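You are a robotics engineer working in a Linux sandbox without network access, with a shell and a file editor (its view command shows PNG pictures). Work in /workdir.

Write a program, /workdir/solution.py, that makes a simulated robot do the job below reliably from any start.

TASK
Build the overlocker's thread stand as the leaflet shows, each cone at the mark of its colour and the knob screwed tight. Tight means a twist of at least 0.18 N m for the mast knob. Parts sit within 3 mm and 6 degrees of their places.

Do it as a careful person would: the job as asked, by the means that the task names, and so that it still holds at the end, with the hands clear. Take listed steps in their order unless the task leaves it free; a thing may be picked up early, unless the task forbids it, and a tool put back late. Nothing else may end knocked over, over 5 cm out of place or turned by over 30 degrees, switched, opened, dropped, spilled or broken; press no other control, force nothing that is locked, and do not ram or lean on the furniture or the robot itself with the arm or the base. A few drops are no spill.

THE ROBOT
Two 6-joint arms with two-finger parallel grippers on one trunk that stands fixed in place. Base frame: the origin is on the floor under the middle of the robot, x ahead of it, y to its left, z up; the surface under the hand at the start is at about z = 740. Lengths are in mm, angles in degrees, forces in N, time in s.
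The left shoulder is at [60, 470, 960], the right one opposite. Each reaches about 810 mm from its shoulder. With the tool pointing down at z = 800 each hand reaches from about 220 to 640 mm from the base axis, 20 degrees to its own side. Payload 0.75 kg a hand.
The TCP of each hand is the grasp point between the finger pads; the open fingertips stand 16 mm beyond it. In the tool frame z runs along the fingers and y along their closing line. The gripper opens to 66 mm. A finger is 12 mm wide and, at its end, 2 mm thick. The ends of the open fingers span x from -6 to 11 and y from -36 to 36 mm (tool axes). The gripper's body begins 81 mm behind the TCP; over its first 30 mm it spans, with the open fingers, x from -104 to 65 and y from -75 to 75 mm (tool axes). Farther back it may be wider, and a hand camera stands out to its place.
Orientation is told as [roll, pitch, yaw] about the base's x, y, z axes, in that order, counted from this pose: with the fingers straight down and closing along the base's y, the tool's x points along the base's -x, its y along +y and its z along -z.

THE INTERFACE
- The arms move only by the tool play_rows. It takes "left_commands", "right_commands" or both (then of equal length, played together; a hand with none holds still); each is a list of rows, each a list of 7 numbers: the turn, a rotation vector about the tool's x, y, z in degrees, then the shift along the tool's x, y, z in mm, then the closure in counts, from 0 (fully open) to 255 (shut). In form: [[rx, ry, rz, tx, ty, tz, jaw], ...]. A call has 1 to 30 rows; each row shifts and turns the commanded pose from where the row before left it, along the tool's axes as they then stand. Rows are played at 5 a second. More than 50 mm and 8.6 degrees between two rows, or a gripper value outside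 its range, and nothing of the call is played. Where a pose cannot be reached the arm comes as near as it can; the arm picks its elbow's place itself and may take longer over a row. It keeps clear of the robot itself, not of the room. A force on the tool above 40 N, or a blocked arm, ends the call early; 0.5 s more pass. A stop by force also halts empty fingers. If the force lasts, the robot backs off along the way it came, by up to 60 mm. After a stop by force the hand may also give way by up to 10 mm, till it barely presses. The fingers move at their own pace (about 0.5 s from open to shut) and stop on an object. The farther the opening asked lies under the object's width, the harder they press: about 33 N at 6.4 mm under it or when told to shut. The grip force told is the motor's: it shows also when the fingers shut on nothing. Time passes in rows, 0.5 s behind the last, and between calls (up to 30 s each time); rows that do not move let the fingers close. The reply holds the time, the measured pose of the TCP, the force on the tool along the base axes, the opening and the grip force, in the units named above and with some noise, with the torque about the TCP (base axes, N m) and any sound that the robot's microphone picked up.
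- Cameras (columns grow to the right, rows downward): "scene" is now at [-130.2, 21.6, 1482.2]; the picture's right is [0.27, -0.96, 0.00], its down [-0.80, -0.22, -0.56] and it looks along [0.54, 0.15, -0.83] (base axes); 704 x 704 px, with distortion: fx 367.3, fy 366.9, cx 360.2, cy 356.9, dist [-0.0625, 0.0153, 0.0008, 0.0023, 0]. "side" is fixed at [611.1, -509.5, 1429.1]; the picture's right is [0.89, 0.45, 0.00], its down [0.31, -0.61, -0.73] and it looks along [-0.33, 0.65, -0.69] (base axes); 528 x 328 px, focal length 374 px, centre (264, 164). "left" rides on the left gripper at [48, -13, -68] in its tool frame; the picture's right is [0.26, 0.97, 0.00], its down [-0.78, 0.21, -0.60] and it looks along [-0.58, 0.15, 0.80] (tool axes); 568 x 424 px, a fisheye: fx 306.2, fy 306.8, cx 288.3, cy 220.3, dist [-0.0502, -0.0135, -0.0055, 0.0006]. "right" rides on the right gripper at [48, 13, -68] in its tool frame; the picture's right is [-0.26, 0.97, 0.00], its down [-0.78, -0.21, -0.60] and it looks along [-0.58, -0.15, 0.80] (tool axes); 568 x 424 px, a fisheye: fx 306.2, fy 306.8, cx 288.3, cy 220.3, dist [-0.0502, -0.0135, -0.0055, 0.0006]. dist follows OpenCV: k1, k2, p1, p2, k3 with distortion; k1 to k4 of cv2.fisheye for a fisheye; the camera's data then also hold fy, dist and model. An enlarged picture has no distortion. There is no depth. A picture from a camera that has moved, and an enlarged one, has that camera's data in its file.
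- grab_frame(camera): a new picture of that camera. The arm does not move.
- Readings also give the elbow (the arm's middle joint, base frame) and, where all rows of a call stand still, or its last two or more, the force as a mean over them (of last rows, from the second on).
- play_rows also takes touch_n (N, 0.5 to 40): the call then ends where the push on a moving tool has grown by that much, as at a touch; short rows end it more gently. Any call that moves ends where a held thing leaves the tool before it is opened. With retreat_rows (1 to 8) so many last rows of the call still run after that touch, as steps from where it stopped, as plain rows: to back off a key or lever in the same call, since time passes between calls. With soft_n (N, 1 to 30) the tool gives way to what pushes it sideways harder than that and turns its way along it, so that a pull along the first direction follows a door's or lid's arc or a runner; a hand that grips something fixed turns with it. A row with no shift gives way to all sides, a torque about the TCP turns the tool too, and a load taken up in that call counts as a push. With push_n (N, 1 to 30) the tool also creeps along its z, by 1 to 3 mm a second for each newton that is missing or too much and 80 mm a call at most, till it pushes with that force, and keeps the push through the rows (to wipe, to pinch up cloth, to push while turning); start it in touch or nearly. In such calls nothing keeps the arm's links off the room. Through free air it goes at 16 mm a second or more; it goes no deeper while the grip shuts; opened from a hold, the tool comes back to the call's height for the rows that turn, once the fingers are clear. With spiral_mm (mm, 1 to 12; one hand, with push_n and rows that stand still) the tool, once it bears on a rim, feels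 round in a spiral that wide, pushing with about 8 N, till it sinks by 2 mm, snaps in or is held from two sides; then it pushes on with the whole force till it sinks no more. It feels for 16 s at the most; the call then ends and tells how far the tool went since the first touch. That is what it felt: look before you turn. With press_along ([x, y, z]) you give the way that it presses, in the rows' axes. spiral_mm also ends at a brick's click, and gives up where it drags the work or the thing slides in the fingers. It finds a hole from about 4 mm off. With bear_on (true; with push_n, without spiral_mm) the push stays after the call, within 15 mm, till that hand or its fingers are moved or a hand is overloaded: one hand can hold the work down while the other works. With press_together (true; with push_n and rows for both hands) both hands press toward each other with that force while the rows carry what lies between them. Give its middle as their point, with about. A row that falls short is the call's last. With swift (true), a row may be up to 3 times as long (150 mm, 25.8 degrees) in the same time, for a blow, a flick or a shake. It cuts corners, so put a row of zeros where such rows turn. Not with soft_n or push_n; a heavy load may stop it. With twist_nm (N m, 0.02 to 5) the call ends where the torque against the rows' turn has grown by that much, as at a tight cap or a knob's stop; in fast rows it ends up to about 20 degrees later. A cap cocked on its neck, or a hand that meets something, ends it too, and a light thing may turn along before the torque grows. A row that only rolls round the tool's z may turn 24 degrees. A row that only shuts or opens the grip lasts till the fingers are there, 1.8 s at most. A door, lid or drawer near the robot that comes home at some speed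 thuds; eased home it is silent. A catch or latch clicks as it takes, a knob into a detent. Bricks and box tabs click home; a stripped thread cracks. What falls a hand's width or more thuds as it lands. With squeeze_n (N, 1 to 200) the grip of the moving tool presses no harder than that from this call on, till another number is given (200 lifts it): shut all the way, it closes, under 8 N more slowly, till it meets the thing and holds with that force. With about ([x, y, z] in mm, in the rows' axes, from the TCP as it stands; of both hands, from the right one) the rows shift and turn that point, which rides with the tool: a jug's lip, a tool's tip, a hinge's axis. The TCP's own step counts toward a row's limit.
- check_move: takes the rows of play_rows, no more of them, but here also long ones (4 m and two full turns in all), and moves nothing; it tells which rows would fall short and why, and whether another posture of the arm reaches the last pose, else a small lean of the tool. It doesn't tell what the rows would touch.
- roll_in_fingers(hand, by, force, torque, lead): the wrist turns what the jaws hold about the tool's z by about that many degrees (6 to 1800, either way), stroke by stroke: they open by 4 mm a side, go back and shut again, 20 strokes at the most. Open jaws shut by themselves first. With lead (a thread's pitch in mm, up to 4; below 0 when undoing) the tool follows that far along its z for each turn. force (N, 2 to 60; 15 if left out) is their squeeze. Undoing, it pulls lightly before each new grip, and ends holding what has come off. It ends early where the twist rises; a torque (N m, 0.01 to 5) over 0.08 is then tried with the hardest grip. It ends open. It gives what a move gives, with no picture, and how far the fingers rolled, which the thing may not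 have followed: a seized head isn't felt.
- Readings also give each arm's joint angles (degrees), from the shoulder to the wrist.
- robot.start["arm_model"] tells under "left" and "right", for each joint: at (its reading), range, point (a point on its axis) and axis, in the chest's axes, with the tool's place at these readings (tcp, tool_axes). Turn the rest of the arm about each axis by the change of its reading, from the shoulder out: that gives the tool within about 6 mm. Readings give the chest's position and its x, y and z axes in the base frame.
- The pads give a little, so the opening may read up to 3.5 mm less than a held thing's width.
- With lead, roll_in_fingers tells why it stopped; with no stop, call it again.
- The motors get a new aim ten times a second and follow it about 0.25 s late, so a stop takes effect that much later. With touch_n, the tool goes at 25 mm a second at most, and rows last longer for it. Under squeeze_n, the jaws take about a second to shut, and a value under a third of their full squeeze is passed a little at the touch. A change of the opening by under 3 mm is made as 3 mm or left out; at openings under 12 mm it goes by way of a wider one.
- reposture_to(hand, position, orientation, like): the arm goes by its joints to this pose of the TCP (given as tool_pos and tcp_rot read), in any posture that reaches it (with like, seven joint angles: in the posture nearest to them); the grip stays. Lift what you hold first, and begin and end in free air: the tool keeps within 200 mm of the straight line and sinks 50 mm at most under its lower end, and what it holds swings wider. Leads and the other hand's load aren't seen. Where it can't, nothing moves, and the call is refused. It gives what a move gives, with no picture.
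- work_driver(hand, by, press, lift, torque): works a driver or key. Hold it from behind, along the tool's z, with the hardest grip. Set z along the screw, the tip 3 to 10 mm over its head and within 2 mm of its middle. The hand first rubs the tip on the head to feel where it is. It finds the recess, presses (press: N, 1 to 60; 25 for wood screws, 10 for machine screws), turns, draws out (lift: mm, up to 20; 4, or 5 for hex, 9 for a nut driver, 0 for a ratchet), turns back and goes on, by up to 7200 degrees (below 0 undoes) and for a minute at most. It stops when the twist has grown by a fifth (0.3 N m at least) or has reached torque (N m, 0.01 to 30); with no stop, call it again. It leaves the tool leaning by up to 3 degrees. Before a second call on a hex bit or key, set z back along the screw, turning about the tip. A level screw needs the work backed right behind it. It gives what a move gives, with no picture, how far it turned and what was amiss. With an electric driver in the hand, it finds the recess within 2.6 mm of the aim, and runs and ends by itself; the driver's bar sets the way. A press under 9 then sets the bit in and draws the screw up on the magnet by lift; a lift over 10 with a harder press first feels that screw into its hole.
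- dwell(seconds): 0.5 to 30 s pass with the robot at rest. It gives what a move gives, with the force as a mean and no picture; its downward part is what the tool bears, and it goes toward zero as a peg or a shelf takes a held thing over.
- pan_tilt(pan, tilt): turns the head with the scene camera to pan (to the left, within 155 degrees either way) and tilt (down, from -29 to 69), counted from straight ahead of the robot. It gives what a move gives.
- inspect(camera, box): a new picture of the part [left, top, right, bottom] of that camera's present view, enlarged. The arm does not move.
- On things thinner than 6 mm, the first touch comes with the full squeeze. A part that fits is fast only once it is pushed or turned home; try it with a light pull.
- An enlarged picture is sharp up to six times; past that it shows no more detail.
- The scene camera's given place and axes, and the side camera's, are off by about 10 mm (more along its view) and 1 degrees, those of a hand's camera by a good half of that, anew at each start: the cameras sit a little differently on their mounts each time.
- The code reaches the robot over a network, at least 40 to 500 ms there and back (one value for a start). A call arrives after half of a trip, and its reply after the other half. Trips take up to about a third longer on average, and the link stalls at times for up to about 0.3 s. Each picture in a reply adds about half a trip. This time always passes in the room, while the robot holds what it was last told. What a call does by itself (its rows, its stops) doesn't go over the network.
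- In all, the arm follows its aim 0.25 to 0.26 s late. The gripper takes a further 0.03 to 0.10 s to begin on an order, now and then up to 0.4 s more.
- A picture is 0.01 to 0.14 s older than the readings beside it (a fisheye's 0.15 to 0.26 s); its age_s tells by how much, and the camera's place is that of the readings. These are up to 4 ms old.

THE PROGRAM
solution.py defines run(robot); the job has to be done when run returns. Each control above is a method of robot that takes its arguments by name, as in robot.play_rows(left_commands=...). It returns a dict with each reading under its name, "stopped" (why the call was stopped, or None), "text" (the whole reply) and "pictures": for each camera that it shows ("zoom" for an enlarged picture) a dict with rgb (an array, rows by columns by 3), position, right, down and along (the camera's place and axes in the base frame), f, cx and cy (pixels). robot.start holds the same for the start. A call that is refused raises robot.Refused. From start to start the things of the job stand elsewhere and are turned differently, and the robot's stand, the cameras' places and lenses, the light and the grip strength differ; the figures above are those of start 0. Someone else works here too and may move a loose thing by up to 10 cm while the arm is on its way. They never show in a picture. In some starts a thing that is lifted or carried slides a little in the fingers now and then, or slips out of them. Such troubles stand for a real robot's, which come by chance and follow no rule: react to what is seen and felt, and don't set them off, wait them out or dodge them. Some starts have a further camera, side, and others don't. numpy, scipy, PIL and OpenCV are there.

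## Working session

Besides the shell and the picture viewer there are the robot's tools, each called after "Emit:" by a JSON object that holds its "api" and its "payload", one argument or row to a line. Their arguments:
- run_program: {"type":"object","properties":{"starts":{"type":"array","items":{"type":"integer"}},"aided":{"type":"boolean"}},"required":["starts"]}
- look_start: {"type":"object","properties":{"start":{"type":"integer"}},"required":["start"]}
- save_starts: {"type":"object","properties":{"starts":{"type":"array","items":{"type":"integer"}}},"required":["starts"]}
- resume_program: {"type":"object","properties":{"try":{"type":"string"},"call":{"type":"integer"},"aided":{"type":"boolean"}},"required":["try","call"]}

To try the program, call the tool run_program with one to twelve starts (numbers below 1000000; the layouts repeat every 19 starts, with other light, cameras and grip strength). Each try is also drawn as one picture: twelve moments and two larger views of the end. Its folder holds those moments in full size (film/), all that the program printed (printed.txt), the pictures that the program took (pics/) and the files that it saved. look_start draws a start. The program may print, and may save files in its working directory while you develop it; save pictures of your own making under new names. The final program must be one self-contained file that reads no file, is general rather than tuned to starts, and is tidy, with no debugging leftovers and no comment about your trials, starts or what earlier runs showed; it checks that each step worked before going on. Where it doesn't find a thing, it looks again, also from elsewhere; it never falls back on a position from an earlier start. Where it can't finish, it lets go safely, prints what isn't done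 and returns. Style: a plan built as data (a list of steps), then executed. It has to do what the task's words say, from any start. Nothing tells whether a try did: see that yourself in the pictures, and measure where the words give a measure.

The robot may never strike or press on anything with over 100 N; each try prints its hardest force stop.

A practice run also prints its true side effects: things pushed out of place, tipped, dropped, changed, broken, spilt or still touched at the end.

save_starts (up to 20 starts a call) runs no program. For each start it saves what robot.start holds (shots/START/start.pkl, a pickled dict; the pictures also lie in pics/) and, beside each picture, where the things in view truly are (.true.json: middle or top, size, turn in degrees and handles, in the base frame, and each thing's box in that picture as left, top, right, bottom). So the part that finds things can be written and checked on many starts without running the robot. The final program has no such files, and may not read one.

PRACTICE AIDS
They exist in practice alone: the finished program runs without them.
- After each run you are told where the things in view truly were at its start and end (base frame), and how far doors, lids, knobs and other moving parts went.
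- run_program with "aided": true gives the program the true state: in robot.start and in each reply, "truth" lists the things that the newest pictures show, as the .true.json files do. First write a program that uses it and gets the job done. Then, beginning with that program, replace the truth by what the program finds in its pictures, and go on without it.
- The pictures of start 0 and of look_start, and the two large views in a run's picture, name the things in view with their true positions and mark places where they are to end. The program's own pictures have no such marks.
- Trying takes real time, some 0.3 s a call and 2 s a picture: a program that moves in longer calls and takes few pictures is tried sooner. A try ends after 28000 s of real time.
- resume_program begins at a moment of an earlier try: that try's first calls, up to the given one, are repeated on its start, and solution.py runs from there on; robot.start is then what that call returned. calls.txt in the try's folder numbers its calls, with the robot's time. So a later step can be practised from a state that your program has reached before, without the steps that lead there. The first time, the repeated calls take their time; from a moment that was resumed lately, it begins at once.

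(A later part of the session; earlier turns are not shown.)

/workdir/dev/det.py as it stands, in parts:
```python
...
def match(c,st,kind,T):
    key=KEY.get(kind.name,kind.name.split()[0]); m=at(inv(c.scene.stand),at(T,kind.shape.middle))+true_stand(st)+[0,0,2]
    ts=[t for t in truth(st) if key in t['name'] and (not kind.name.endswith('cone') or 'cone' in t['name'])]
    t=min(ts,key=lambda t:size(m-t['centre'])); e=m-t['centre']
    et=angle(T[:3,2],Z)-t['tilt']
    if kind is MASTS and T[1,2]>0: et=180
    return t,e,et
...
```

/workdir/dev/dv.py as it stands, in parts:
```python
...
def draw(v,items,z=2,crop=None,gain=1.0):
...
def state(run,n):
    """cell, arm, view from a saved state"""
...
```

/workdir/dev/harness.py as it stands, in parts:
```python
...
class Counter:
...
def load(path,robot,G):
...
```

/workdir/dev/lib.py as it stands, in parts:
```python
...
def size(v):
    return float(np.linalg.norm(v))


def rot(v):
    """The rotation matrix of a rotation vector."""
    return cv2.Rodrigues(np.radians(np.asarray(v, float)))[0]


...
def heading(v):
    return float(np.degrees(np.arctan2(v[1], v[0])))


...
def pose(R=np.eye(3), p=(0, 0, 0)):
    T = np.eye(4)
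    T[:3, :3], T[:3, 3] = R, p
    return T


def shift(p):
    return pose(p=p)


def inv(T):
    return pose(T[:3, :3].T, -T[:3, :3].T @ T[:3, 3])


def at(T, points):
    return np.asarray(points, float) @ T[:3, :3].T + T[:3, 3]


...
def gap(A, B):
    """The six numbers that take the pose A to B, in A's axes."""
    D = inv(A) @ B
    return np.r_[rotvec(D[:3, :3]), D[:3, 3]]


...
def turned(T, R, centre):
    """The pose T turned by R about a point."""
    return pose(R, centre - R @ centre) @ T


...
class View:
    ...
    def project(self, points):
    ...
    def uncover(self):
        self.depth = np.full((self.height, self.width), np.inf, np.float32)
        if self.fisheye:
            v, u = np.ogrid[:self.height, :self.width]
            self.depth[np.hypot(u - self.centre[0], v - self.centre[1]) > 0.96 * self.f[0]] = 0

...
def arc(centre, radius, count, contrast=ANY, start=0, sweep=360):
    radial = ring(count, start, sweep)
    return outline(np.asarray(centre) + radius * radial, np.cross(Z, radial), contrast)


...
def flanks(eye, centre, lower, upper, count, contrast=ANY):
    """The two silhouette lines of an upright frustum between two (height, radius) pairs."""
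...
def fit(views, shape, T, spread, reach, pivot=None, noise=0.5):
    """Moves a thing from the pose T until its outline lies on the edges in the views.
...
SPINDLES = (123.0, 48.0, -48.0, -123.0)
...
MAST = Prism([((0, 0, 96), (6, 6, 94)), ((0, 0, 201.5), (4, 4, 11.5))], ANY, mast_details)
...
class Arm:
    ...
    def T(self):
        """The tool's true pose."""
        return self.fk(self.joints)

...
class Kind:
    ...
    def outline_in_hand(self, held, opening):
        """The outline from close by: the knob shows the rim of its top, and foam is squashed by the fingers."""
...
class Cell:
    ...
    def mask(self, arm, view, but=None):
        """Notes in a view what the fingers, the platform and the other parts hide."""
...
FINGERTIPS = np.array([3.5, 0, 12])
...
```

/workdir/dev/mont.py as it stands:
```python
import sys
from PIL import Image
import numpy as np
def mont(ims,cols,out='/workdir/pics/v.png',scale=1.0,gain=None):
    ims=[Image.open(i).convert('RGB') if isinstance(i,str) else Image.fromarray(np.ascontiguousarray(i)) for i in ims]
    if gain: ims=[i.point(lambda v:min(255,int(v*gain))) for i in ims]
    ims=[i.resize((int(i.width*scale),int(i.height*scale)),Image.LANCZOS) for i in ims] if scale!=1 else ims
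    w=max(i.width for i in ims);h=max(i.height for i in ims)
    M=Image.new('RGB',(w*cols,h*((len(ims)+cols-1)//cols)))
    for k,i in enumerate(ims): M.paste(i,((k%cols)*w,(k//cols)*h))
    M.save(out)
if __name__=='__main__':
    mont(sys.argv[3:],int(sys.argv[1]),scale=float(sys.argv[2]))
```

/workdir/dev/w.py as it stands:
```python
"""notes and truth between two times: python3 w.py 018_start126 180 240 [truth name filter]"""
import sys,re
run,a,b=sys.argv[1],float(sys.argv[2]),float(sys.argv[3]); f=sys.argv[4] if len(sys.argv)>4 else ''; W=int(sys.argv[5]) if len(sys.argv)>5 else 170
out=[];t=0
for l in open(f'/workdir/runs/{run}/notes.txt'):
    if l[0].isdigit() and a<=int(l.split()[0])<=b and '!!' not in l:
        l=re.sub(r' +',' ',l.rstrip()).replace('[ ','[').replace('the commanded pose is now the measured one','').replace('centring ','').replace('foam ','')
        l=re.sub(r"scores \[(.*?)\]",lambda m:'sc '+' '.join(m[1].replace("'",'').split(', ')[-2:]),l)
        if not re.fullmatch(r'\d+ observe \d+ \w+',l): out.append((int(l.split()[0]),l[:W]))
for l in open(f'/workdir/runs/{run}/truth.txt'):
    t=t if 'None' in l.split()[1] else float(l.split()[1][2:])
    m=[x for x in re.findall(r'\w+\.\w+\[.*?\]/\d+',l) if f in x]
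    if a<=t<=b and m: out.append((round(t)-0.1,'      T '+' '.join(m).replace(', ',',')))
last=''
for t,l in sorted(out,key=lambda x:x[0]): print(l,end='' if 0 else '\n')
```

```bash
cd /workdir/dev; cat > t45.py <<'E'
from dv import *
import re
from collections import Counter
N=Counter()
for d in sorted(glob.glob('/workdir/runs/018*')+glob.glob('/workdir/runs/022*')+glob.glob('/workdir/runs/02[67]*')):
    run=d.split('/')[-1]; first=False
    for l in open(d+'/notes.txt'):
        if 'picked True' in l: first=True
        m=re.match(r'(\d+) measure (\d+) (.*?) w (\S+) moved \[(.*?)\]',l)
        if m and first:
            first=False; k=m[3].split()[-1]; N[k]+=1
            mv=np.array(m[5].split(),float)
            if k=='pad' or (size(mv[:3])<2.5 and size(mv[3:])<4.5): continue
            c,a,v=state(run,int(m[2])); H=a.load.held; B=pose(rot(-mv[:3])@H[:3,:3],H[:3,3]-mv[3:])
            g=at(inv(H),FINGERTIPS)-at(inv(B),FINGERTIPS); dt=-H[:3,:3]@g
            print(run[:3],run[9:],k,'turn',round(mv[1],1),'shift at tips (tool)',dt.round(1),'axis in tool',H[:3,2].round(1),'down',(-a.T[2,:3]).round(1))
print(N)
E
python3 t45.py; cat /workdir/src/e_calib.py | head -100
```

```text
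018 114 cone turn -15.8 shift at tips (tool) [ 0.8  0.4 13.3] axis in tool [1.  0.  0.2] down [ 0.2 -0.   1. ]
018 114 cone turn 0.5 shift at tips (tool) [0.6 0.  6.1] axis in tool [-0.  0. -1.] down [-0.  0.  1.]
018 114 mast turn 3.6 shift at tips (tool) [ 1.5  0.5 -2.2] axis in tool [ 0.8 -0.  -0.6] down [-0.9 -0.   0.5]
022 130 insert turn 1.2 shift at tips (tool) [2.1 0.2 4.9] axis in tool [-0.5 -0.  -0.9] down [ 0.5 -0.   0.9]
022 139 cone turn 9.1 shift at tips (tool) [1.4 0.8 8.6] axis in tool [-0.9  0.   0.3] down [ 0.1 -0.   1. ]
026 174 cone turn -4.5 shift at tips (tool) [ 0.9 -0.3  0. ] axis in tool [-1.   0.   0.1] down [0.1 0.  1. ]
027 177 cone turn -0.5 shift at tips (tool) [-10.1   0.6   7.1] axis in tool [ 0.8  0.  -0.6] down [-0.8 -0.   0.6]
027 179 mast turn 1.2 shift at tips (tool) [-1.3 -0.3 -8.3] axis in tool [ 0.9  0.  -0.5] down [-0.9 -0.   0.5]
027 180 insert turn 0.3 shift at tips (tool) [-1.   1.1 -1.5] axis in tool [-0.5  0.1 -0.9] down [0.5 0.  0.9]
027 183 insert turn 1.4 shift at tips (tool) [-0.1  0.5 -2.3] axis in tool [-0.5  0.1 -0.9] down [ 0.5 -0.   0.9]
027 184 cone turn -0.3 shift at tips (tool) [ 7.5  0.5 -4.7] axis in tool [-1.  -0.   0.2] down [ 0.1 -0.   1. ]
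027 184 cone turn -51.1 shift at tips (tool) [ 0.1  1.3 18.7] axis in tool [1.  0.  0.3] down [-0.8 -0.   0.6]
027 184 knob turn -10.6 shift at tips (tool) [ 0.6  0.2 -2.6] axis in tool [ 0.2 -0.  -1. ] down [-0. -0.  1.]
027 185 knob turn 6.6 shift at tips (tool) [ 0.7  0.2 -1.9] axis in tool [-0.1 -0.  -1. ] down [ 0. -0.  1.]
Counter({'pad': 189, 'cone': 158, 'insert': 146, 'knob': 34, 'mast': 33, 'bar': 31})
# ---------------------------------------------------------------- calibration

def top_view(view, z, corner, shape, step, image=None):
    """The picture as it lies on the level z, and the places of its cells."""
    cells = np.moveaxis(np.mgrid[:shape[0], :shape[1]], 0, -1) * step + corner
    places = np.concatenate([cells, np.full(cells.shape[:2] + (1,), z)], -1)
    return view.sample(view.project(places), image), places


def hue_and_chroma(rgb):
    hsv = cv2.cvtColor(np.asarray(rgb, np.float32).reshape(1, -1, 3), cv2.COLOR_RGB2HSV)[0]
    return hsv[:, 0].reshape(rgb.shape[:-1]), hsv[:, 1].reshape(rgb.shape[:-1])


def white_of(view, stand):
    """The colour that the stand's white base has in this picture."""
    points = at(stand, grid((-20, 35), span(140, 10), (0,)))
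    points = points[view.shows(points)]
    return np.percentile(view.sample(view.project(points)), 65, axis=0) if len(points) > 8 else None


def find_stand(view):
    """The stand's pose and the colours of its marks, from its row of four marks; or None."""
    picture, places = top_view(view, STAND_HEIGHT, np.array([150, -500]), (300, 600), 2.0)
    chroma = hue_and_chroma(picture / np.median(picture, axis=(0, 1)))[1] * view.shows(places)
    marked = cv2.GaussianBlur(cv2.morphologyEx(chroma, cv2.MORPH_TOPHAT, np.ones((11, 11))), (0, 0), 2)
    marked *= cv2.GaussianBlur(picture.mean(2), (0, 0), 7)
    gaps = np.convolve(SPINDLES, [0.5, 0.5], "valid")
    options = []
    for yaw in range(-90, 90, 2):
        moved = [cv2.warpAffine(marked, np.c_[np.eye(2), -y / 2 * level(yaw + 90)[1::-1]], marked.shape[::-1])
                 for y in (*SPINDLES, *gaps)]
        merit = np.min(moved[:4], axis=0) - np.max(moved[4:], axis=0)
        options.append((merit.max(), yaw, places.reshape(-1, 3)[merit.argmax()]))
    _, yaw, middle = max(options, key=lambda option: option[0])
    found = []
    for turn in (yaw, yaw + 180):
        T = pose(rot(turn * Z), middle - MARKS[0, 0] * level(turn))
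        white = white_of(view, T)
        if white is None:
            continue
        hues = hue_and_chroma(view.sample(view.project(at(T, MARKS))) / white)[0]
        colours = [min(HUES, key=lambda name: abs(wrap(hue - HUES[name]))) for hue in hues]
        result = fit([view], lambda eye: stand_outline(eye, colours), T, (1.5, 1.5, 3, 8, 8, 15), 6)
        if result.good(0.45) and len(set(colours)) == 4:
            found.append((result.score, result.T, colours))
    return max(found, key=lambda option: option[0])[1:] if found else None


class Calibration:
    """Finds the stand's pose, the arms' joint offsets and the hand cameras' mounts together."""

    SPREAD = np.r_[2, 15, 15, 4, np.tile([0.7, 0.7, 1, 2, 2, 4, 0.6, 0.6, 0.6, 6, 6, 6], 2)]
    WOBBLE = np.diag(np.square([0.08, 0.08, 0.08, 0.25, 0.25, 0.25]))

    def __init__(self, arms, seen):
        self.arms = arms
        self.guess = pose(rot(heading(seen[:, 0]) * Z), [*seen[:2, 3], STAND_HEIGHT])
        self.stand = self.guess
        self.x = np.zeros(len(self.SPREAD))
        self.sightings = []

    def unpack(self, x):
        return self.guess @ nudge(np.r_[0, 0, x[:4]]), x[4:10], x[10:]

    def columns(self, arm):
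        first = 4 + 12 * self.arms.index(arm)
        return np.r_[:4, first:first + 12]

    def add(self, arm, q, camera, information):
        """Takes in a camera pose measured against the stand, or against the fingers if q is None."""
        weight = np.linalg.solve(np.eye(6) + information @ self.WOBBLE, information)
        self.sightings.append((arm, q, camera, weight))
        del self.sightings[24:-16]
        for _ in range(4):
            normal, slope = np.diag(1 / self.SPREAD ** 2), self.x / self.SPREAD ** 2
            for sighting in self.sightings:
                columns = self.columns(sighting[0])
                miss, J = jacobian(lambda x: self.miss(x, *sighting[:3]), self.x[columns])
                weight = sighting[3] / (1 + miss @ sighting[3] @ miss / 40)
                normal[np.ix_(columns, columns)] += J.T @ weight @ J
                slope[columns] += J.T @ weight @ miss
            step = np.linalg.solve(normal, slope)
            self.x = self.x - step
            if np.abs(step).max() < 0.1:
                break
        for each in self.arms:
            self.stand, each.offsets, mount = self.unpack(self.x[self.columns(each)])
            each.mount = each.told_mount @ nudge(mount)

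    def miss(self, x, arm, q, camera):
        stand, offsets, mount = self.unpack(x)
        mount = arm.told_mount @ nudge(mount)
        return gap(camera, mount if q is None else inv(stand) @ arm.fk(q + offsets) @ mount)
```

```bash
cd /workdir/dev; cat > t46.py <<'E'
from dv import *
import re
cases=[]
for d in sorted(glob.glob('/workdir/runs/018*')+glob.glob('/workdir/runs/022*')+glob.glob('/workdir/runs/02[67]*')):
    run=d.split('/')[-1]; seq=[]
    for l in open(d+'/notes.txt'):
        if 'picked True' in l: seq=[]
        m=re.match(r'(\d+) measure (\d+) mast w (\S+) moved \[(.*?)\]',l)
        if m: seq.append((int(m[2]),np.array(m[4].split(),float)))
        if 'confirm True mast' in l: cases.append((run,[(state(run,n),mv) for n,mv in seq]))
def go(spread,reach):
    out=[]
    for run,seq in cases:
        (c,a,v),mv=seq[0]; H=a.load.held; held=pose(rot(-mv[:3])@H[:3,:3],H[:3,3]-mv[3:]); B=held; sc=[]
        for k,((c,a,v),_) in enumerate(seq):
            c.mask(a,v,a.load); piv=a.T@shift(FINGERTIPS)@pose(rot(heading(held[2::-2,2])*Y))
            if k==0:
                S=[fit([v],MAST.outline,turned(a.T@held,rot(t*a.T[:3,1]),piv[:3,3]),spread,reach,piv,0.7) for t in (0,3,6,9)]
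                s=max(zip(S,(0,3,6,9)),key=lambda x:x[0].score-0.02*x[1])[0]; first=gap(inv(piv)@a.T@B@shift(146*Z),inv(piv)@s.T@shift(146*Z))
            else: s=fit([v],MAST.outline,a.T@held,(0.7,3,0.7,0.25,0.7,2),12,piv,0.7)
            held=inv(a.T)@s.T; sc.append(s.score)
        out.append((*(inv(c.scene.stand)@s.T)[:2,3],sc[0],*first))
    return np.array(out)
bad=[r for r,_ in cases].index('027_start179'); ok=np.arange(len(cases))!=bad
for spread in [(0.7,0.7,0.7,1.5,0.7,1.5),(0.7,3,0.7,1,0.7,2),(0.7,3,0.7,.5,0.7,2),(0.7,3,0.7,.25,0.7,2),(0.4,3,0.4,1,0.5,2),(0.4,1.5,0.4,1,0.5,2)]:
    o=go(spread,14); print(spread,'foot mean',o[ok,:2].mean(0),'sd',o[ok,:2].std(0),'score',o[ok,2].mean().round(2),'first mean',o[ok,3:].mean(0),'sd',o[ok,3:].std(0),'\n   179:',o[bad])
E
python3 t46.py
```

```text
(0.7, 0.7, 0.7, 1.5, 0.7, 1.5) foot mean [ 0.8  -0.24] sd [2.72 1.41] score 0.86 first mean [ 0.04 -0.6   0.19 -1.79 -0.37  0.93] sd [0.33 0.85 0.14 0.92 0.33 0.95] 
   179: [19.33 -4.01  0.76  0.24 -6.    0.28 -1.76 -0.8   1.02]
(0.7, 3, 0.7, 1, 0.7, 2) foot mean [ 2.19 -0.74] sd [3.16 1.34] score 0.86 first mean [-0.13 -1.16  0.2  -1.21 -0.54  0.82] sd [0.25 1.12 0.18 0.54 0.31 1.21] 
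   179: [20.4  -4.64  0.77  0.11 -6.22  0.33 -1.35 -0.97  0.79]
(0.7, 3, 0.7, 0.5, 0.7, 2) foot mean [ 4.27 -1.56] sd [5.09 1.9 ] score 0.85 first mean [-0.32 -1.74  0.2  -0.31 -0.8   0.48] sd [0.38 1.51 0.22 0.18 0.39 1.26] 
   179: [23.01 -6.22  0.66  0.1  -6.95  0.42 -0.2  -1.12  0.27]
(0.7, 3, 0.7, 0.25, 0.7, 2) foot mean [ 4.77 -1.75] sd [5.72 2.14] score 0.84 first mean [-0.35 -1.87  0.17 -0.03 -0.86  0.33] sd [0.42 1.69 0.25 0.07 0.43 1.36] 
   179: [22.23 -3.17  0.66  1.02 -3.69  0.39  0.09 -1.25 -0.65]
(0.4, 3, 0.4, 1, 0.5, 2) foot mean [ 1.78 -0.54] sd [3.06 1.26] score 0.86 first mean [-0.03 -1.01  0.07 -1.39 -0.44  0.87] sd [0.16 1.1  0.07 0.59 0.29 1.25] 
   179: [20.11 -4.37  0.76  0.16 -6.24  0.13 -1.53 -0.87  1.  ]
(0.4, 1.5, 0.4, 1, 0.5, 2) foot mean [ 1.42 -0.49] sd [2.53 1.22] score 0.86 first mean [-0.01 -0.85  0.08 -1.47 -0.44  0.81] sd [0.18 0.85 0.07 0.61 0.29 1.2 ] 
   179: [21.74 -5.42  0.88 -0.11 -6.87  0.11 -1.68 -0.88  1.87]
```

```bash
cd /workdir/dev; f(){ python3 w.py $1 $2 $3 zzz 170 | grep -v "slide" | sed -E 's/ sc / /; s/stand [0-9.]+\/([0-9]+) \[[^]]*\]/st\1/'; }; f 027_start176 290 600 | head -48; echo; f 027_start181 200 430 | head -48
```

```text
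293 measure 39 pad w 42.20 moved [-0.2 -0. -0. -0.3 -0.3 0.9] 0.82/55 0.86/144 st144 at [1.1 -124. 82.6]
297 measure 40 pad w 42.20 moved [-0.2 -0.3 -0.1 -0.1 -0. 0. ] 0.82/56 0.84/133 st133 at [1.8 -122.6 68.6]
299 measure 41 pad w 42.20 moved [-0.2 -0.3 -0.1 -0.1 -0.1 0.1] 0.80/55 0.86/144 st144 at [1.6 -123.1 80.7]
305 measure 42 pad w 42.00 moved [-0.2 0.1 -0.1 -0. 0. 0.1] 0.78/55 0.84/129 st129 at [-0.1 -123. 66.4]
307 measure 43 pad w 42.00 moved [-0.2 -0.2 -0.1 -0. -0. 0. ] 0.76/55 0.88/141 st141 at [-0.1 -122.2 80.8]
314 measure 44 pad w 42.00 moved [-0.2 -0.2 -0.1 -0. -0. -0. ] 0.76/55 0.86/138 st138 at [3. -121.3 68.3]
316 measure 45 pad w 42.00 moved [-0.2 0.1 -0.1 0. 0. -0. ] 0.82/55 0.87/142 st142 at [3.6 -120.3 82.4]
321 measure 46 pad w 41.80 moved [-0.2 -0. -0.1 0. 0. -0. ] 0.82/55 0.85/129 st129 at [-0.1 -123.3 66.7]
323 measure 47 pad w 42.00 moved [-1.3 -0. -0.9 0.1 0.1 -0.2] 0.76/55 0.85/140 st140 at [0.5 -123.2 82.2]
331 measure 48 pad w 42.00 moved [-0.1 -0.5 -0.1 -0.1 -0. -0.1] 0.84/55 0.86/135 st135 at [1.8 -121.3 68.5]
333 measure 49 pad w 42.00 moved [-0.1 -0.6 -0.1 -0.1 0. -0.1] 0.84/55 0.86/138 st138 at [1.5 -121.7 79.4]
338 measure 50 pad w 42.00 moved [-0.1 -0.3 -0.1 0. -0. -0.2] 0.76/55 0.84/131 st131 at [1.3 -123.4 68.5]
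341 measure 51 pad w 42.00 moved [-0.2 0.1 -0.2 -0. -0.1 0. ] 0.84/56 0.84/141 st141 at [2.1 -123.6 79.6]
347 measure 52 pad w 42.00 moved [-0.1 -0.6 -0.1 -0.1 0.1 -0.2] 0.76/55 0.86/134 st134 at [-0.3 -120.8 69. ]
349 measure 53 pad w 42.00 moved [-0.1 -0.1 -0.2 -0.1 0.1 0. ] 0.80/55 0.84/135 st135 at [-0. -121.2 82.4]
355 measure 54 pad w 42.00 moved [-0.2 0.1 -0.2 0.1 -0.1 -0.1] 0.85/55 0.85/136 st136 at [2.2 -124.5 68.8]
357 measure 55 pad w 42.00 moved [-0.2 -0.1 -0.2 -0. 0. -0. ] 0.89/56 0.84/140 st140 at [1.3 -124.6 78.7]
362 measure 56 pad w 42.00 moved [-0.1 0.2 -0.1 -0. -0. 0.1] 0.84/56 0.87/135 st135 at [3.8 -121.6 68.6]
364 measure 57 pad w 42.00 moved [-0.1 0.1 -0.1 -0. -0. 0. ] 0.82/56 0.83/138 st138 at [4.7 -120.5 82.2]
370 PRINT pad: the right arm is held up
382 measure 58 pad w 42.00 moved [-0.1 0. -0.1 0.1 0. -0.3] 0.86/56 0.00/3 st0 at [56.9 -384.9 22.9]
389 PLAN pad -123.00 right from [57. -384. -7.] tilt 30 [-8. 2. 16.] 66 None
396 observe 59 right target [0.4 0.5 0. 0.7 2.5 -1.1]
402 picked True pad w 49.10 grip 6.70
408 measure 60 pad w 42.20 moved [-0.2 -0. -0.1 -1.2 -0.4 1.4] 0.73/56 0.87/142 st142 at [-0.2 -121.8 82.7]
413 measure 61 pad w 42.20 moved [-0.2 -1.6 0. -0.4 -0. 0. ] 0.76/55 0.86/135 st135 at [1.8 -121. 68. ]
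415 measure 62 pad w 42.20 moved [-0.2 0. -0. -0.1 -0. 0.1] 0.73/55 0.86/148 st148 at [2.6 -120.4 82.9]
420 measure 63 pad w 42.00 moved [-0. 0.5 -0.3 -0.2 0. 0.2] 0.82/55 0.86/135 st135 at [0. -121.9 66.5]
422 measure 64 pad w 41.60 moved [-0.2 -0.7 0. 0. -0. -0.3] 0.77/56 0.86/144 st144 at [-0.6 -121.6 82.8]
427 measure 65 pad w 41.60 moved [-0.3 -1.1 0.1 -0.1 0.2 -0.3] 0.76/55 0.86/139 st139 at [2.3 -121.4 67.9]
430 measure 66 pad w 41.60 moved [-0.2 -0.1 0.1 -0.1 -0.1 0. ] 0.80/55 0.86/146 st146 at [2.3 -121.3 79.7]
434 measure 67 pad w 41.60 moved [-0.3 0. 0.1 0.1 -0. 0. ] 0.80/54 0.87/143 st143 at [1.1 -123. 68. ]
436 measure 68 pad w 41.60 moved [-0.3 -0.5 0.1 0. 0. -0.1] 0.83/54 0.88/144 st144 at [3. -122.7 81.5]
440 measure 69 pad w 41.40 moved [-0.2 0.2 -0.1 -0.2 -0. 0.2] 0.80/55 0.88/143 st143 at [0.1 -121.6 66.6]
443 measure 70 pad w 41.60 moved [-1.4 -2.2 -0.5 0.1 0.1 -0.5] 0.78/54 0.87/142 st142 at [-0.6 -121.3 81.7]
447 measure 71 pad w 41.60 moved [-0.2 -0. -0.1 0.1 -0. -0.1] 0.84/55 0.85/143 st143 at [1.4 -123.7 68.5]
450 measure 72 pad w 41.60 moved [-0.2 -0.2 -0.1 -0. -0. -0. ] 0.83/54 0.84/147 st147 at [2.6 -123.5 82.9]
454 measure 73 pad w 41.40 moved [0.2 2.1 -0.4 0.1 0.2 0.1] 0.85/55 0.86/147 st147 at [0.6 -121.4 67.4]
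456 measure 74 pad w 41.60 moved [-0.3 -1.9 0.1 -0.2 -0.2 -0.2] 0.83/54 0.85/143 st143 at [0.3 -121.4 79.8]
463 measure 75 pad w 41.60 moved [-0.2 -0.8 0. 0. 0.1 -0.2] 0.85/55 0.87/145 st145 at [2. -122.3 68.5]
465 measure 76 pad w 41.60 moved [-0.2 -0.3 0. -0.1 -0. 0.1] 0.83/54 0.85/149 st149 at [3.2 -121.8 81.4]
469 measure 77 pad w 41.60 moved [-0.2 -0. -0.1 0.1 0. -0.1] 0.81/54 0.85/152 st152 at [4. -120.9 68.5]
472 measure 78 pad w 41.60 moved [-0.2 -0.3 -0.1 -0. 0. -0. ] 0.85/55 0.83/148 st148 at [3.8 -120.6 80.9]
476 measure 79 pad w 41.60 moved [-0.1 -1. -0. -0.2 -0.1 -0.1] 0.80/51 0.86/153 st153 at [1.3 -119.4 68.4]
478 measure 80 pad w 41.60 moved [-0.1 -0.3 -0. -0. 0. 0. ] 0.76/51 0.85/153 st153 at [-0.3 -120.6 75.8]
483 measure 81 pad w 41.80 moved [-0.1 -0.2 -0. -0.1 -0. 0.1] 0.81/52 0.86/150 st150 at [-0.7 -120.6 68.5]
485 measure 82 pad w 41.60 moved [-0.1 -0.2 -0.1 0.1 0. -0.2] 0.76/51 0.83/157 st157 at [0.1 -121.1 81.2]
490 measure 83 pad w 41.60 moved [-0.1 0.2 -0.1 -0.2 0.1 0.2] 0.88/51 0.83/156 st156 at [-0.1 -122.8 66.5]

201 sight 29 pad 0.85/61 [0.3 -0.1 0. 0.1 1. 0.8]
201 confirm True pad
201 STEP 1 call 104
201 PLAN pad 48.00 right from [0. -311. -10.] tilt 40 [10. -3. 15.] 66 None
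209 observe 30 right target [-0. 0.4 0.2 0.2 -1.5 -1.3]
217 picked True pad w 49.90 grip 3.70
226 measure 31 pad w 42.20 moved [-0. 0.2 -0. -0.2 0.2 1.3] 0.87/54 0.89/147 st147 at [0.2 47.8 82.5]
233 measure 32 pad w 41.40 moved [0.1 1.4 -0.1 -1. 0.1 1.5] 0.89/54 0.88/159 st159 at [0.3 49.9 65.6]
236 measure 33 pad w 41.40 moved [-0.2 -3. 0.1 -0.4 0.1 -0.6] 0.85/54 0.89/153 st153 at [1. 48.8 81.3]
244 measure 34 pad w 41.10 moved [-0.1 -1. -0. 0.1 0.1 -0.3] 0.85/52 0.88/156 st156 at [0.2 49.3 65.7]
247 measure 35 pad w 41.40 moved [-0.1 0.1 -0. -0.1 -0. 0.1] 0.90/48 0.88/145 st145 at [1.8 51.7 85.8]
251 measure 36 pad w 41.40 moved [-0.1 -0.3 -0. 0.1 0.1 -0.1] 0.80/49 0.88/156 st156 at [1.9 50.4 67.4]
254 measure 37 pad w 41.40 moved [-0.1 0.1 0. -0.1 -0. 0.1] 0.80/46 0.90/144 st144 at [1.4 51. 82.6]
260 measure 38 pad w 41.10 moved [-0.1 -0.4 0. 0.2 -0. -0.3] 0.87/47 0.86/152 st152 at [-0.5 48.3 66.9]
262 measure 39 pad w 41.40 moved [-0.1 0.3 -0. -0.2 0. 0.3] 0.82/50 0.86/150 st150 at [-2.7 47. 76.2]
268 measure 40 pad w 41.40 moved [-0.2 -0.6 0. 0. -0. -0.1] 0.85/48 0.87/151 st151 at [0.3 50. 66.3]
271 measure 41 pad w 41.40 moved [-0.1 0.4 0. -0. -0. 0.1] 0.82/50 0.88/147 st147 at [-0.2 50.5 80.9]
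277 measure 42 pad w 41.40 moved [-0.1 -0.2 0. 0. -0. 0. ] 0.85/48 0.88/152 st152 at [0.1 48.9 65.7]
280 measure 43 pad w 41.40 moved [-0.1 0.1 0. -0. 0. 0.1] 0.86/50 0.87/141 st141 at [1.1 51. 83. ]
288 measure 44 pad w 41.40 moved [-0.1 -0.1 0. 0. -0. -0.1] 0.79/47 0.87/150 st150 at [-1.6 50.6 67.4]
291 measure 45 pad w 41.40 moved [-0.1 -0.2 0. -0.2 0. 0.1] 0.84/50 0.87/139 st139 at [-0.9 52.3 82.9]
298 measure 46 pad w 41.10 moved [-0. -0.4 -0. 0.2 0. -0.2] 0.85/48 0.87/151 st151 at [1. 49.5 67. ]
301 measure 47 pad w 41.40 moved [-0.1 -0.3 0. -0.1 -0. 0.1] 0.86/50 0.89/139 st139 at [1.5 51.8 86.1]
309 measure 48 pad w 41.40 moved [-0.1 0.3 0. 0.1 -0. -0. ] 0.82/49 0.86/152 st152 at [2.2 50.9 67.1]
312 measure 49 pad w 41.40 moved [-0.1 -0.2 0. -0. 0. 0. ] 0.84/50 0.86/138 st138 at [3.3 53.7 83.2]
317 measure 50 pad w 41.40 moved [-0.1 0. 0. 0.1 -0. -0.1] 0.83/48 0.87/148 st148 at [-0.1 52. 67.2]
320 measure 51 pad w 41.40 moved [-0.1 -0.1 0. -0.1 0. 0.1] 0.84/51 0.87/138 st138 at [2. 53.6 85.6]
324 measure 52 pad w 41.40 moved [-0.1 0.4 0. 0. 0. 0. ] 0.86/50 0.86/148 st148 at [-2.7 50.7 67.4]
327 measure 53 pad w 41.40 moved [-0.1 -0.3 0. -0. 0. -0. ] 0.87/52 0.87/143 st143 at [-3.8 49.8 78. ]
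332 measure 54 pad w 41.40 moved [-0.1 0.3 0. -0. 0. 0.1] 0.90/48 0.87/147 st147 at [-1.9 49. 67.4]
334 measure 55 pad w 41.40 moved [-0.1 -0.1 0. -0. -0. -0. ] 0.88/51 0.88/139 st139 at [-1.3 50.4 84.3]
341 measure 56 pad w 41.10 moved [-0. -0.3 0.1 0.2 0.1 -0.3] 0.96/49 0.91/151 st151 at [0.1 48.2 66.2]
344 measure 57 pad w 41.40 moved [-0.1 0.1 0. -0.1 -0.1 0.2] 0.82/50 0.87/142 st142 at [0.9 50.3 82.6]
352 measure 58 pad w 41.40 moved [0. -0.1 0.1 0.1 0. -0.1] 0.90/50 0.88/155 st155 at [3.3 48.6 67.6]
355 measure 59 pad w 41.40 moved [-0.1 -0.1 0. -0. -0. 0. ] 0.84/50 0.87/144 st144 at [4.2 49.7 84.4]
355 PRINT pad: the pad does not go in
364 measure 60 pad w 41.40 moved [-0.1 -0.1 0.1 -0.1 0. 0.1] 0.88/52 1.00/4 st4 at [3.2 -312. 20.8]
371 PLAN pad 48.00 right from [4. -312. -10.] tilt 40 [10. -3. 15.] 66 None
374 observe 61 right target [-0. 0.6 0.3 0.1 1.5 1.9]
381 picked True pad w 48.40 grip 6.00
390 measure 62 pad w 40.90 moved [-0.4 -2.8 -0.6 5.6 0.6 5.2] 0.47/55 0.41/58 st150 at [2. 54.4 80.6]
398 measure 63 pad w 40.30 moved [2.7 -21. 0.9 6.5 1.4 -13. ] 0.48/54 0.45/56 st140 at [0.8 44.4 80.6]
399 PRINT pad: the pad has turned in the hand
408 measure 64 pad w 51.50 moved [-0. 18.4 -1. -6.3 -1.2 11.9] 0.54/57 0.65/55 st26 at [1.6 -308.6 12.3]
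412 measure 65 pad w 51.50 moved [-0.1 0.4 -0.1 0. -0.1 0.3] 0.91/55 0.50/10 st0 at [4.5 -309.9 28. ]
419 PLAN pad 48.00 right from [6. -311. -2.] tilt 40 [10. -3. 15.] 66 None
422 observe 66 right target [11.8 15.7 0.1 -2.9 1.7 -4.9]
422 picked False pad
```

```bash
cd /workdir/dev; cat > t47.py <<'E'
import re,glob,numpy as np,sys
rows=[]
for d in sorted(sum((glob.glob('/workdir/runs/'+p+'*') for p in sys.argv[1:]),[])):
    run=d.split('/')[-1]; cur=None
    for l in open(d+'/notes.txt'):
        m=re.match(r'\d+ PLAN foam pad (\S+) (\w+) from \[.*?\] tilt (\d+) \[ *(\S+) +(\S+) +(\S+)\] \d+ (None)?',l)
        if m: cur=dict(run=run,y=float(m[1]),side=m[2],tilt=int(m[3]),off=float(m[4]),direct=bool(m[7]),z=[],w=0,at=[],ok=0); rows.append(cur)
        elif ' PLAN ' in l: cur=None
        if cur is None: continue
        m=re.match(r'\d+ measure \d+ foam pad w (\S+) .* at \[(.*?)\]',l)
        if m:
            p=np.array(m[2].split(),float); cur['w']=cur['w'] or float(m[1])
            if 55<p[2]<71.5: cur['at'].append(p-[0,cur['y'],0])
        if 'confirm True' in l: cur['ok']=1
R=[r for r in rows if r['at']]
for key,f in (('side',lambda r:r['side']),('w',lambda r:int(r['w']//2*2)),('tilt',lambda r:(r['side'],r['tilt']))):
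    for v in sorted({f(r) for r in R}):
        S=[r for r in R if f(r)==v]; n=np.array([len(r['at']) for r in S])
        print(key,v,'n',len(S),'first-try',round(np.mean((n==1)&[r['ok'] for r in S]),2),'mean tries',n.mean().round(1),'failed',sum(not r['ok'] for r in S),'z of success',np.round(np.mean([r['at'][-1][2] for r in S if r['ok']] or [0]),1))
for s in('left','right'):
    A=np.array([r['at'][-1] for r in R if r['ok'] and r['side']==s]); print(s,'success at',A.mean(0).round(1),A.std(0).round(1))
E
python3 t47.py 018 022 026 027
```

```text
side left n 46 first-try 0.78 mean tries 1.3 failed 1 z of success 62.2
side right n 18 first-try 0.22 mean tries 4.4 failed 7 z of success 62.1
w 40 n 39 first-try 0.69 mean tries 1.6 failed 2 z of success 62.4
w 42 n 25 first-try 0.52 mean tries 3.1 failed 6 z of success 61.7
tilt ('left', 0) n 6 first-try 0.67 mean tries 1.3 failed 0 z of success 61.4
tilt ('left', 10) n 5 first-try 0.8 mean tries 1.2 failed 0 z of success 62.5
tilt ('left', 20) n 21 first-try 0.86 mean tries 1.2 failed 0 z of success 62.3
tilt ('left', 30) n 9 first-try 0.78 mean tries 1.3 failed 0 z of success 62.2
tilt ('left', 40) n 5 first-try 0.6 mean tries 2.0 failed 1 z of success 62.6
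tilt ('right', 10) n 1 first-try 0.0 mean tries 2.0 failed 0 z of success 62.5
tilt ('right', 20) n 3 first-try 0.33 mean tries 4.3 failed 2 z of success 62.9
tilt ('right', 30) n 12 first-try 0.25 mean tries 4.0 failed 4 z of success 62.0
tilt ('right', 40) n 2 first-try 0.0 mean tries 8.5 failed 1 z of success 61.8
left success at [-0.4  0.3 62.2] [1.3 0.5 1.1]
right success at [-0.1 -0.1 62.1] [0.5 0.5 1.1]
```

```bash
cd /workdir/dev; cat > t48.py <<'E'
from dv import *
import sys
ims=[]
for run,ns in (('027_start176',(39,40,42,44,46,48,50)),('027_start181',(31,32,34,38,40,42,56))):
    for n in ns:
        c,a,v=state(run,n); p=a.load; T=a.T@p.held; v.uncover(); z=6
        y=min(SPINDLES,key=lambda y:abs(at(inv(c.scene.stand),T[:3,3])[1]-y))
        tip=lambda e:np.vstack([arc(y*Y+70*Z,1.5,10),arc(y*Y+68*Z,3,16),flanks(e,y*Y,(30,3),(68,3),8)])
        im=draw(v,[(p.kind.outline_in_hand(p.held,a.width),T)],z,gain=1.6)
        for u in v.project(at(c.scene.stand,tip(at(inv(c.scene.stand),v.eye))[:,:3])): cv2.circle(im,tuple(map(int,(u+.5)*z)),1,(0,255,0),-1)
        u=(v.project(at(T,9*Z))*z).astype(int); im=np.ascontiguousarray(im[u[1]-125:u[1]+125,u[0]-125:u[0]+125]); cv2.putText(im,str(n),(3,14),0,.5,(255,255,0)); ims.append(im)
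c,a,v=state('027_start176',42); p=a.load; c.mask(a,v,p); A=draw(v,[(p.kind.outline_in_hand(p.held,a.width),a.T@p.held),(c.stand_shape,c.scene.stand)],2,gain=1.3)[60:660,150:1025]
c,a,v=state('027_start181',34); p=a.load; c.mask(a,v,p); B=draw(v,[(p.kind.outline_in_hand(p.held,a.width),a.T@p.held),(c.stand_shape,c.scene.stand)],2,gain=1.3)[60:660,150:1025]
Image.fromarray(np.vstack([np.hstack(ims[:7]),np.hstack(ims[7:]),np.hstack([A,B])])).save('/workdir/pics/v.png')
E
python3 t48.py
```

```text
(no output)
```

View /workdir/pics/v.png

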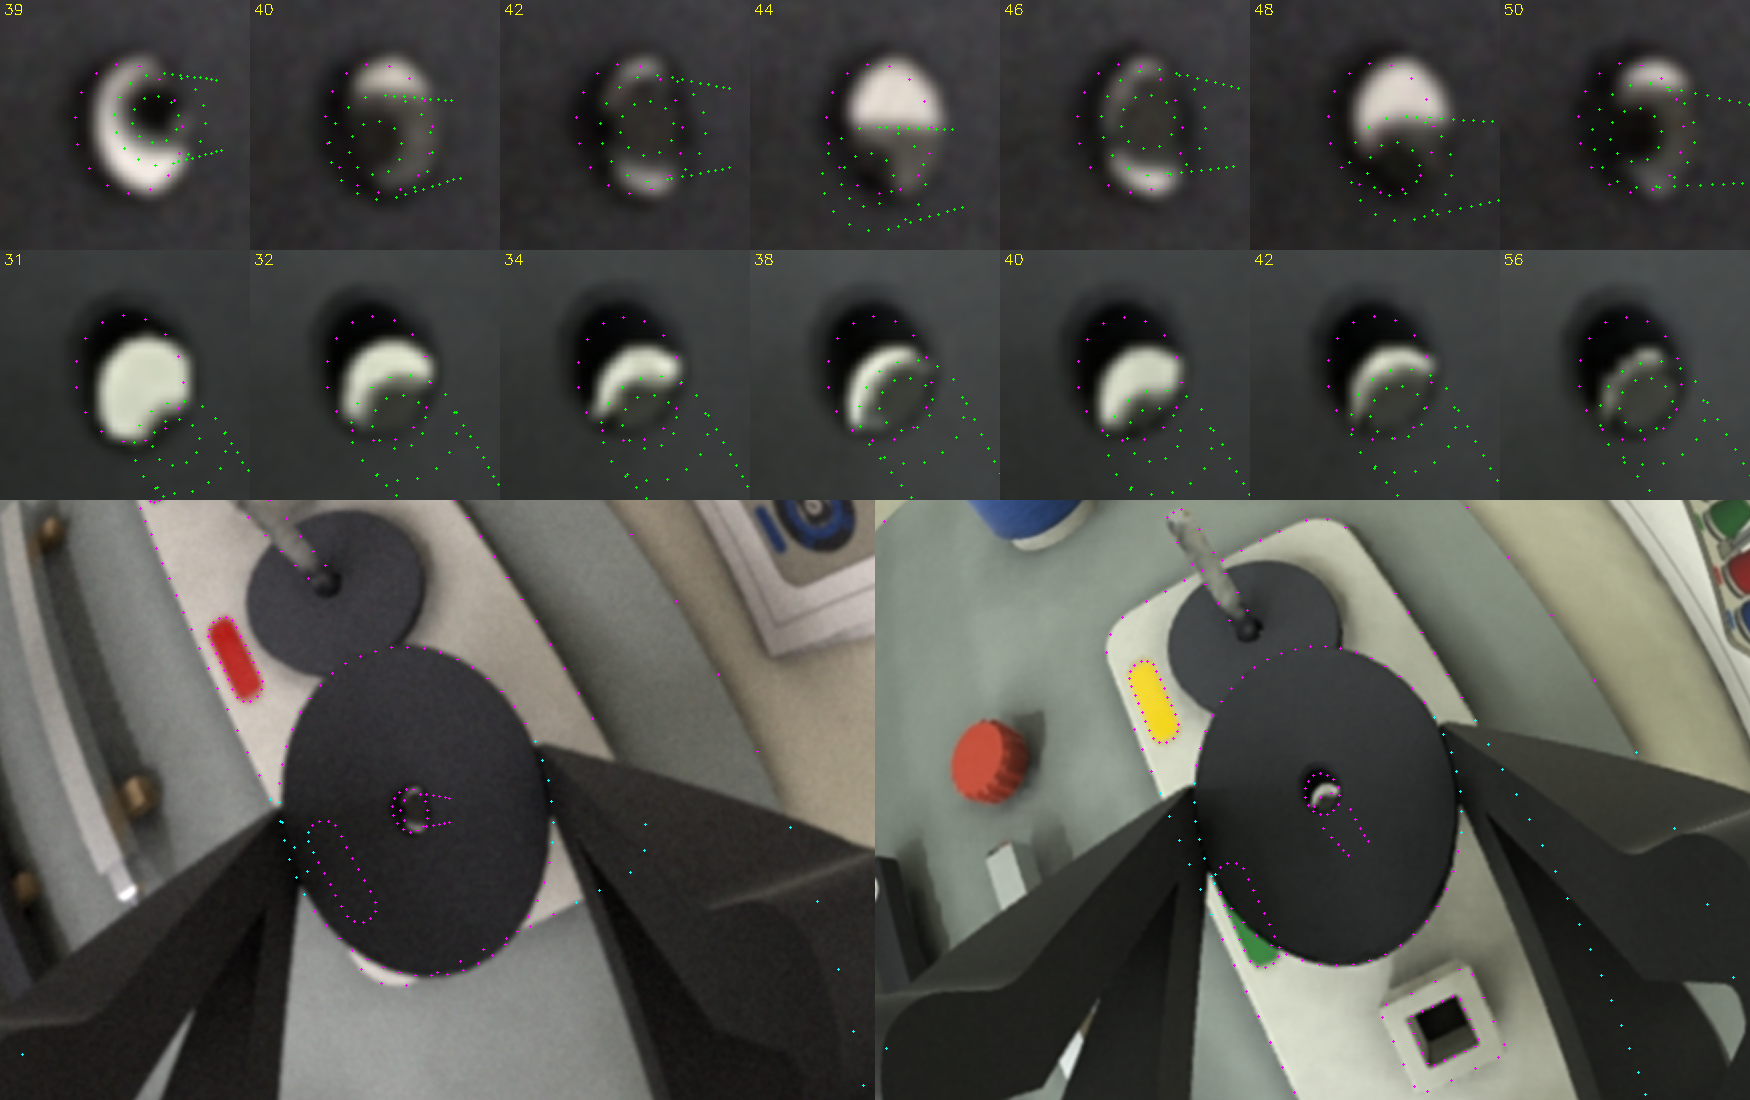

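```bash
cd /workdir/dev; python3 - <<'E'
from dv import *
c,a,v=state('027_start177',74); print(a.joints,a.offsets,a.limits.T)
E
grep -n "strict" ../src/*.py | cut -c1-170
```

```text
[ 44.49  49.05  57.22 -30.23 120.57 -33.22] [ 0.73 -0.11 -0.66  0.32 -1.04  1.77] [[-175. -104.    2. -175. -105. -175.]
 [ 175.   70.  178.  175.  126.  175.]]
../src/d_arm.py:44:        self.q = self.ik(pose(R, reply[self.side + "_tool_pos"]), strict=False)
../src/d_arm.py:62:    def ik(self, T, strict=True):
../src/d_arm.py:66:        if strict and cosine > 0.975:
../src/d_arm.py:77:        return q if not strict or (within and q[4] > 18) else None
../src/d_arm.py:169:            q = self.ik(between(T, goal, k / count), strict=k == count)
../src/h_cell.py:47:            arm.q = arm.ik(view.told @ inv(arm.told_mount), strict=False)
../src/i_handling.py:161:        self.cell.move(arm, arm.ik(planned @ shift(-BACK * Z), strict=False), OPEN)
../src/i_handling.py:169:        balls = np.array([arm.balls(arm.ik(tool @ shift(-back * Z), strict=False), gripper_balls(hold.opening))
../src/i_handling.py:301:        free = room(arm.balls(arm.ik(tool, strict=False), gripper_balls(arm.width)), self.scene.ground())
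../src/j_job.py:108:        over = arm.ik(shift(28 * Z) @ self.place(step) @ KNOBS.grips[0], strict=False)
```

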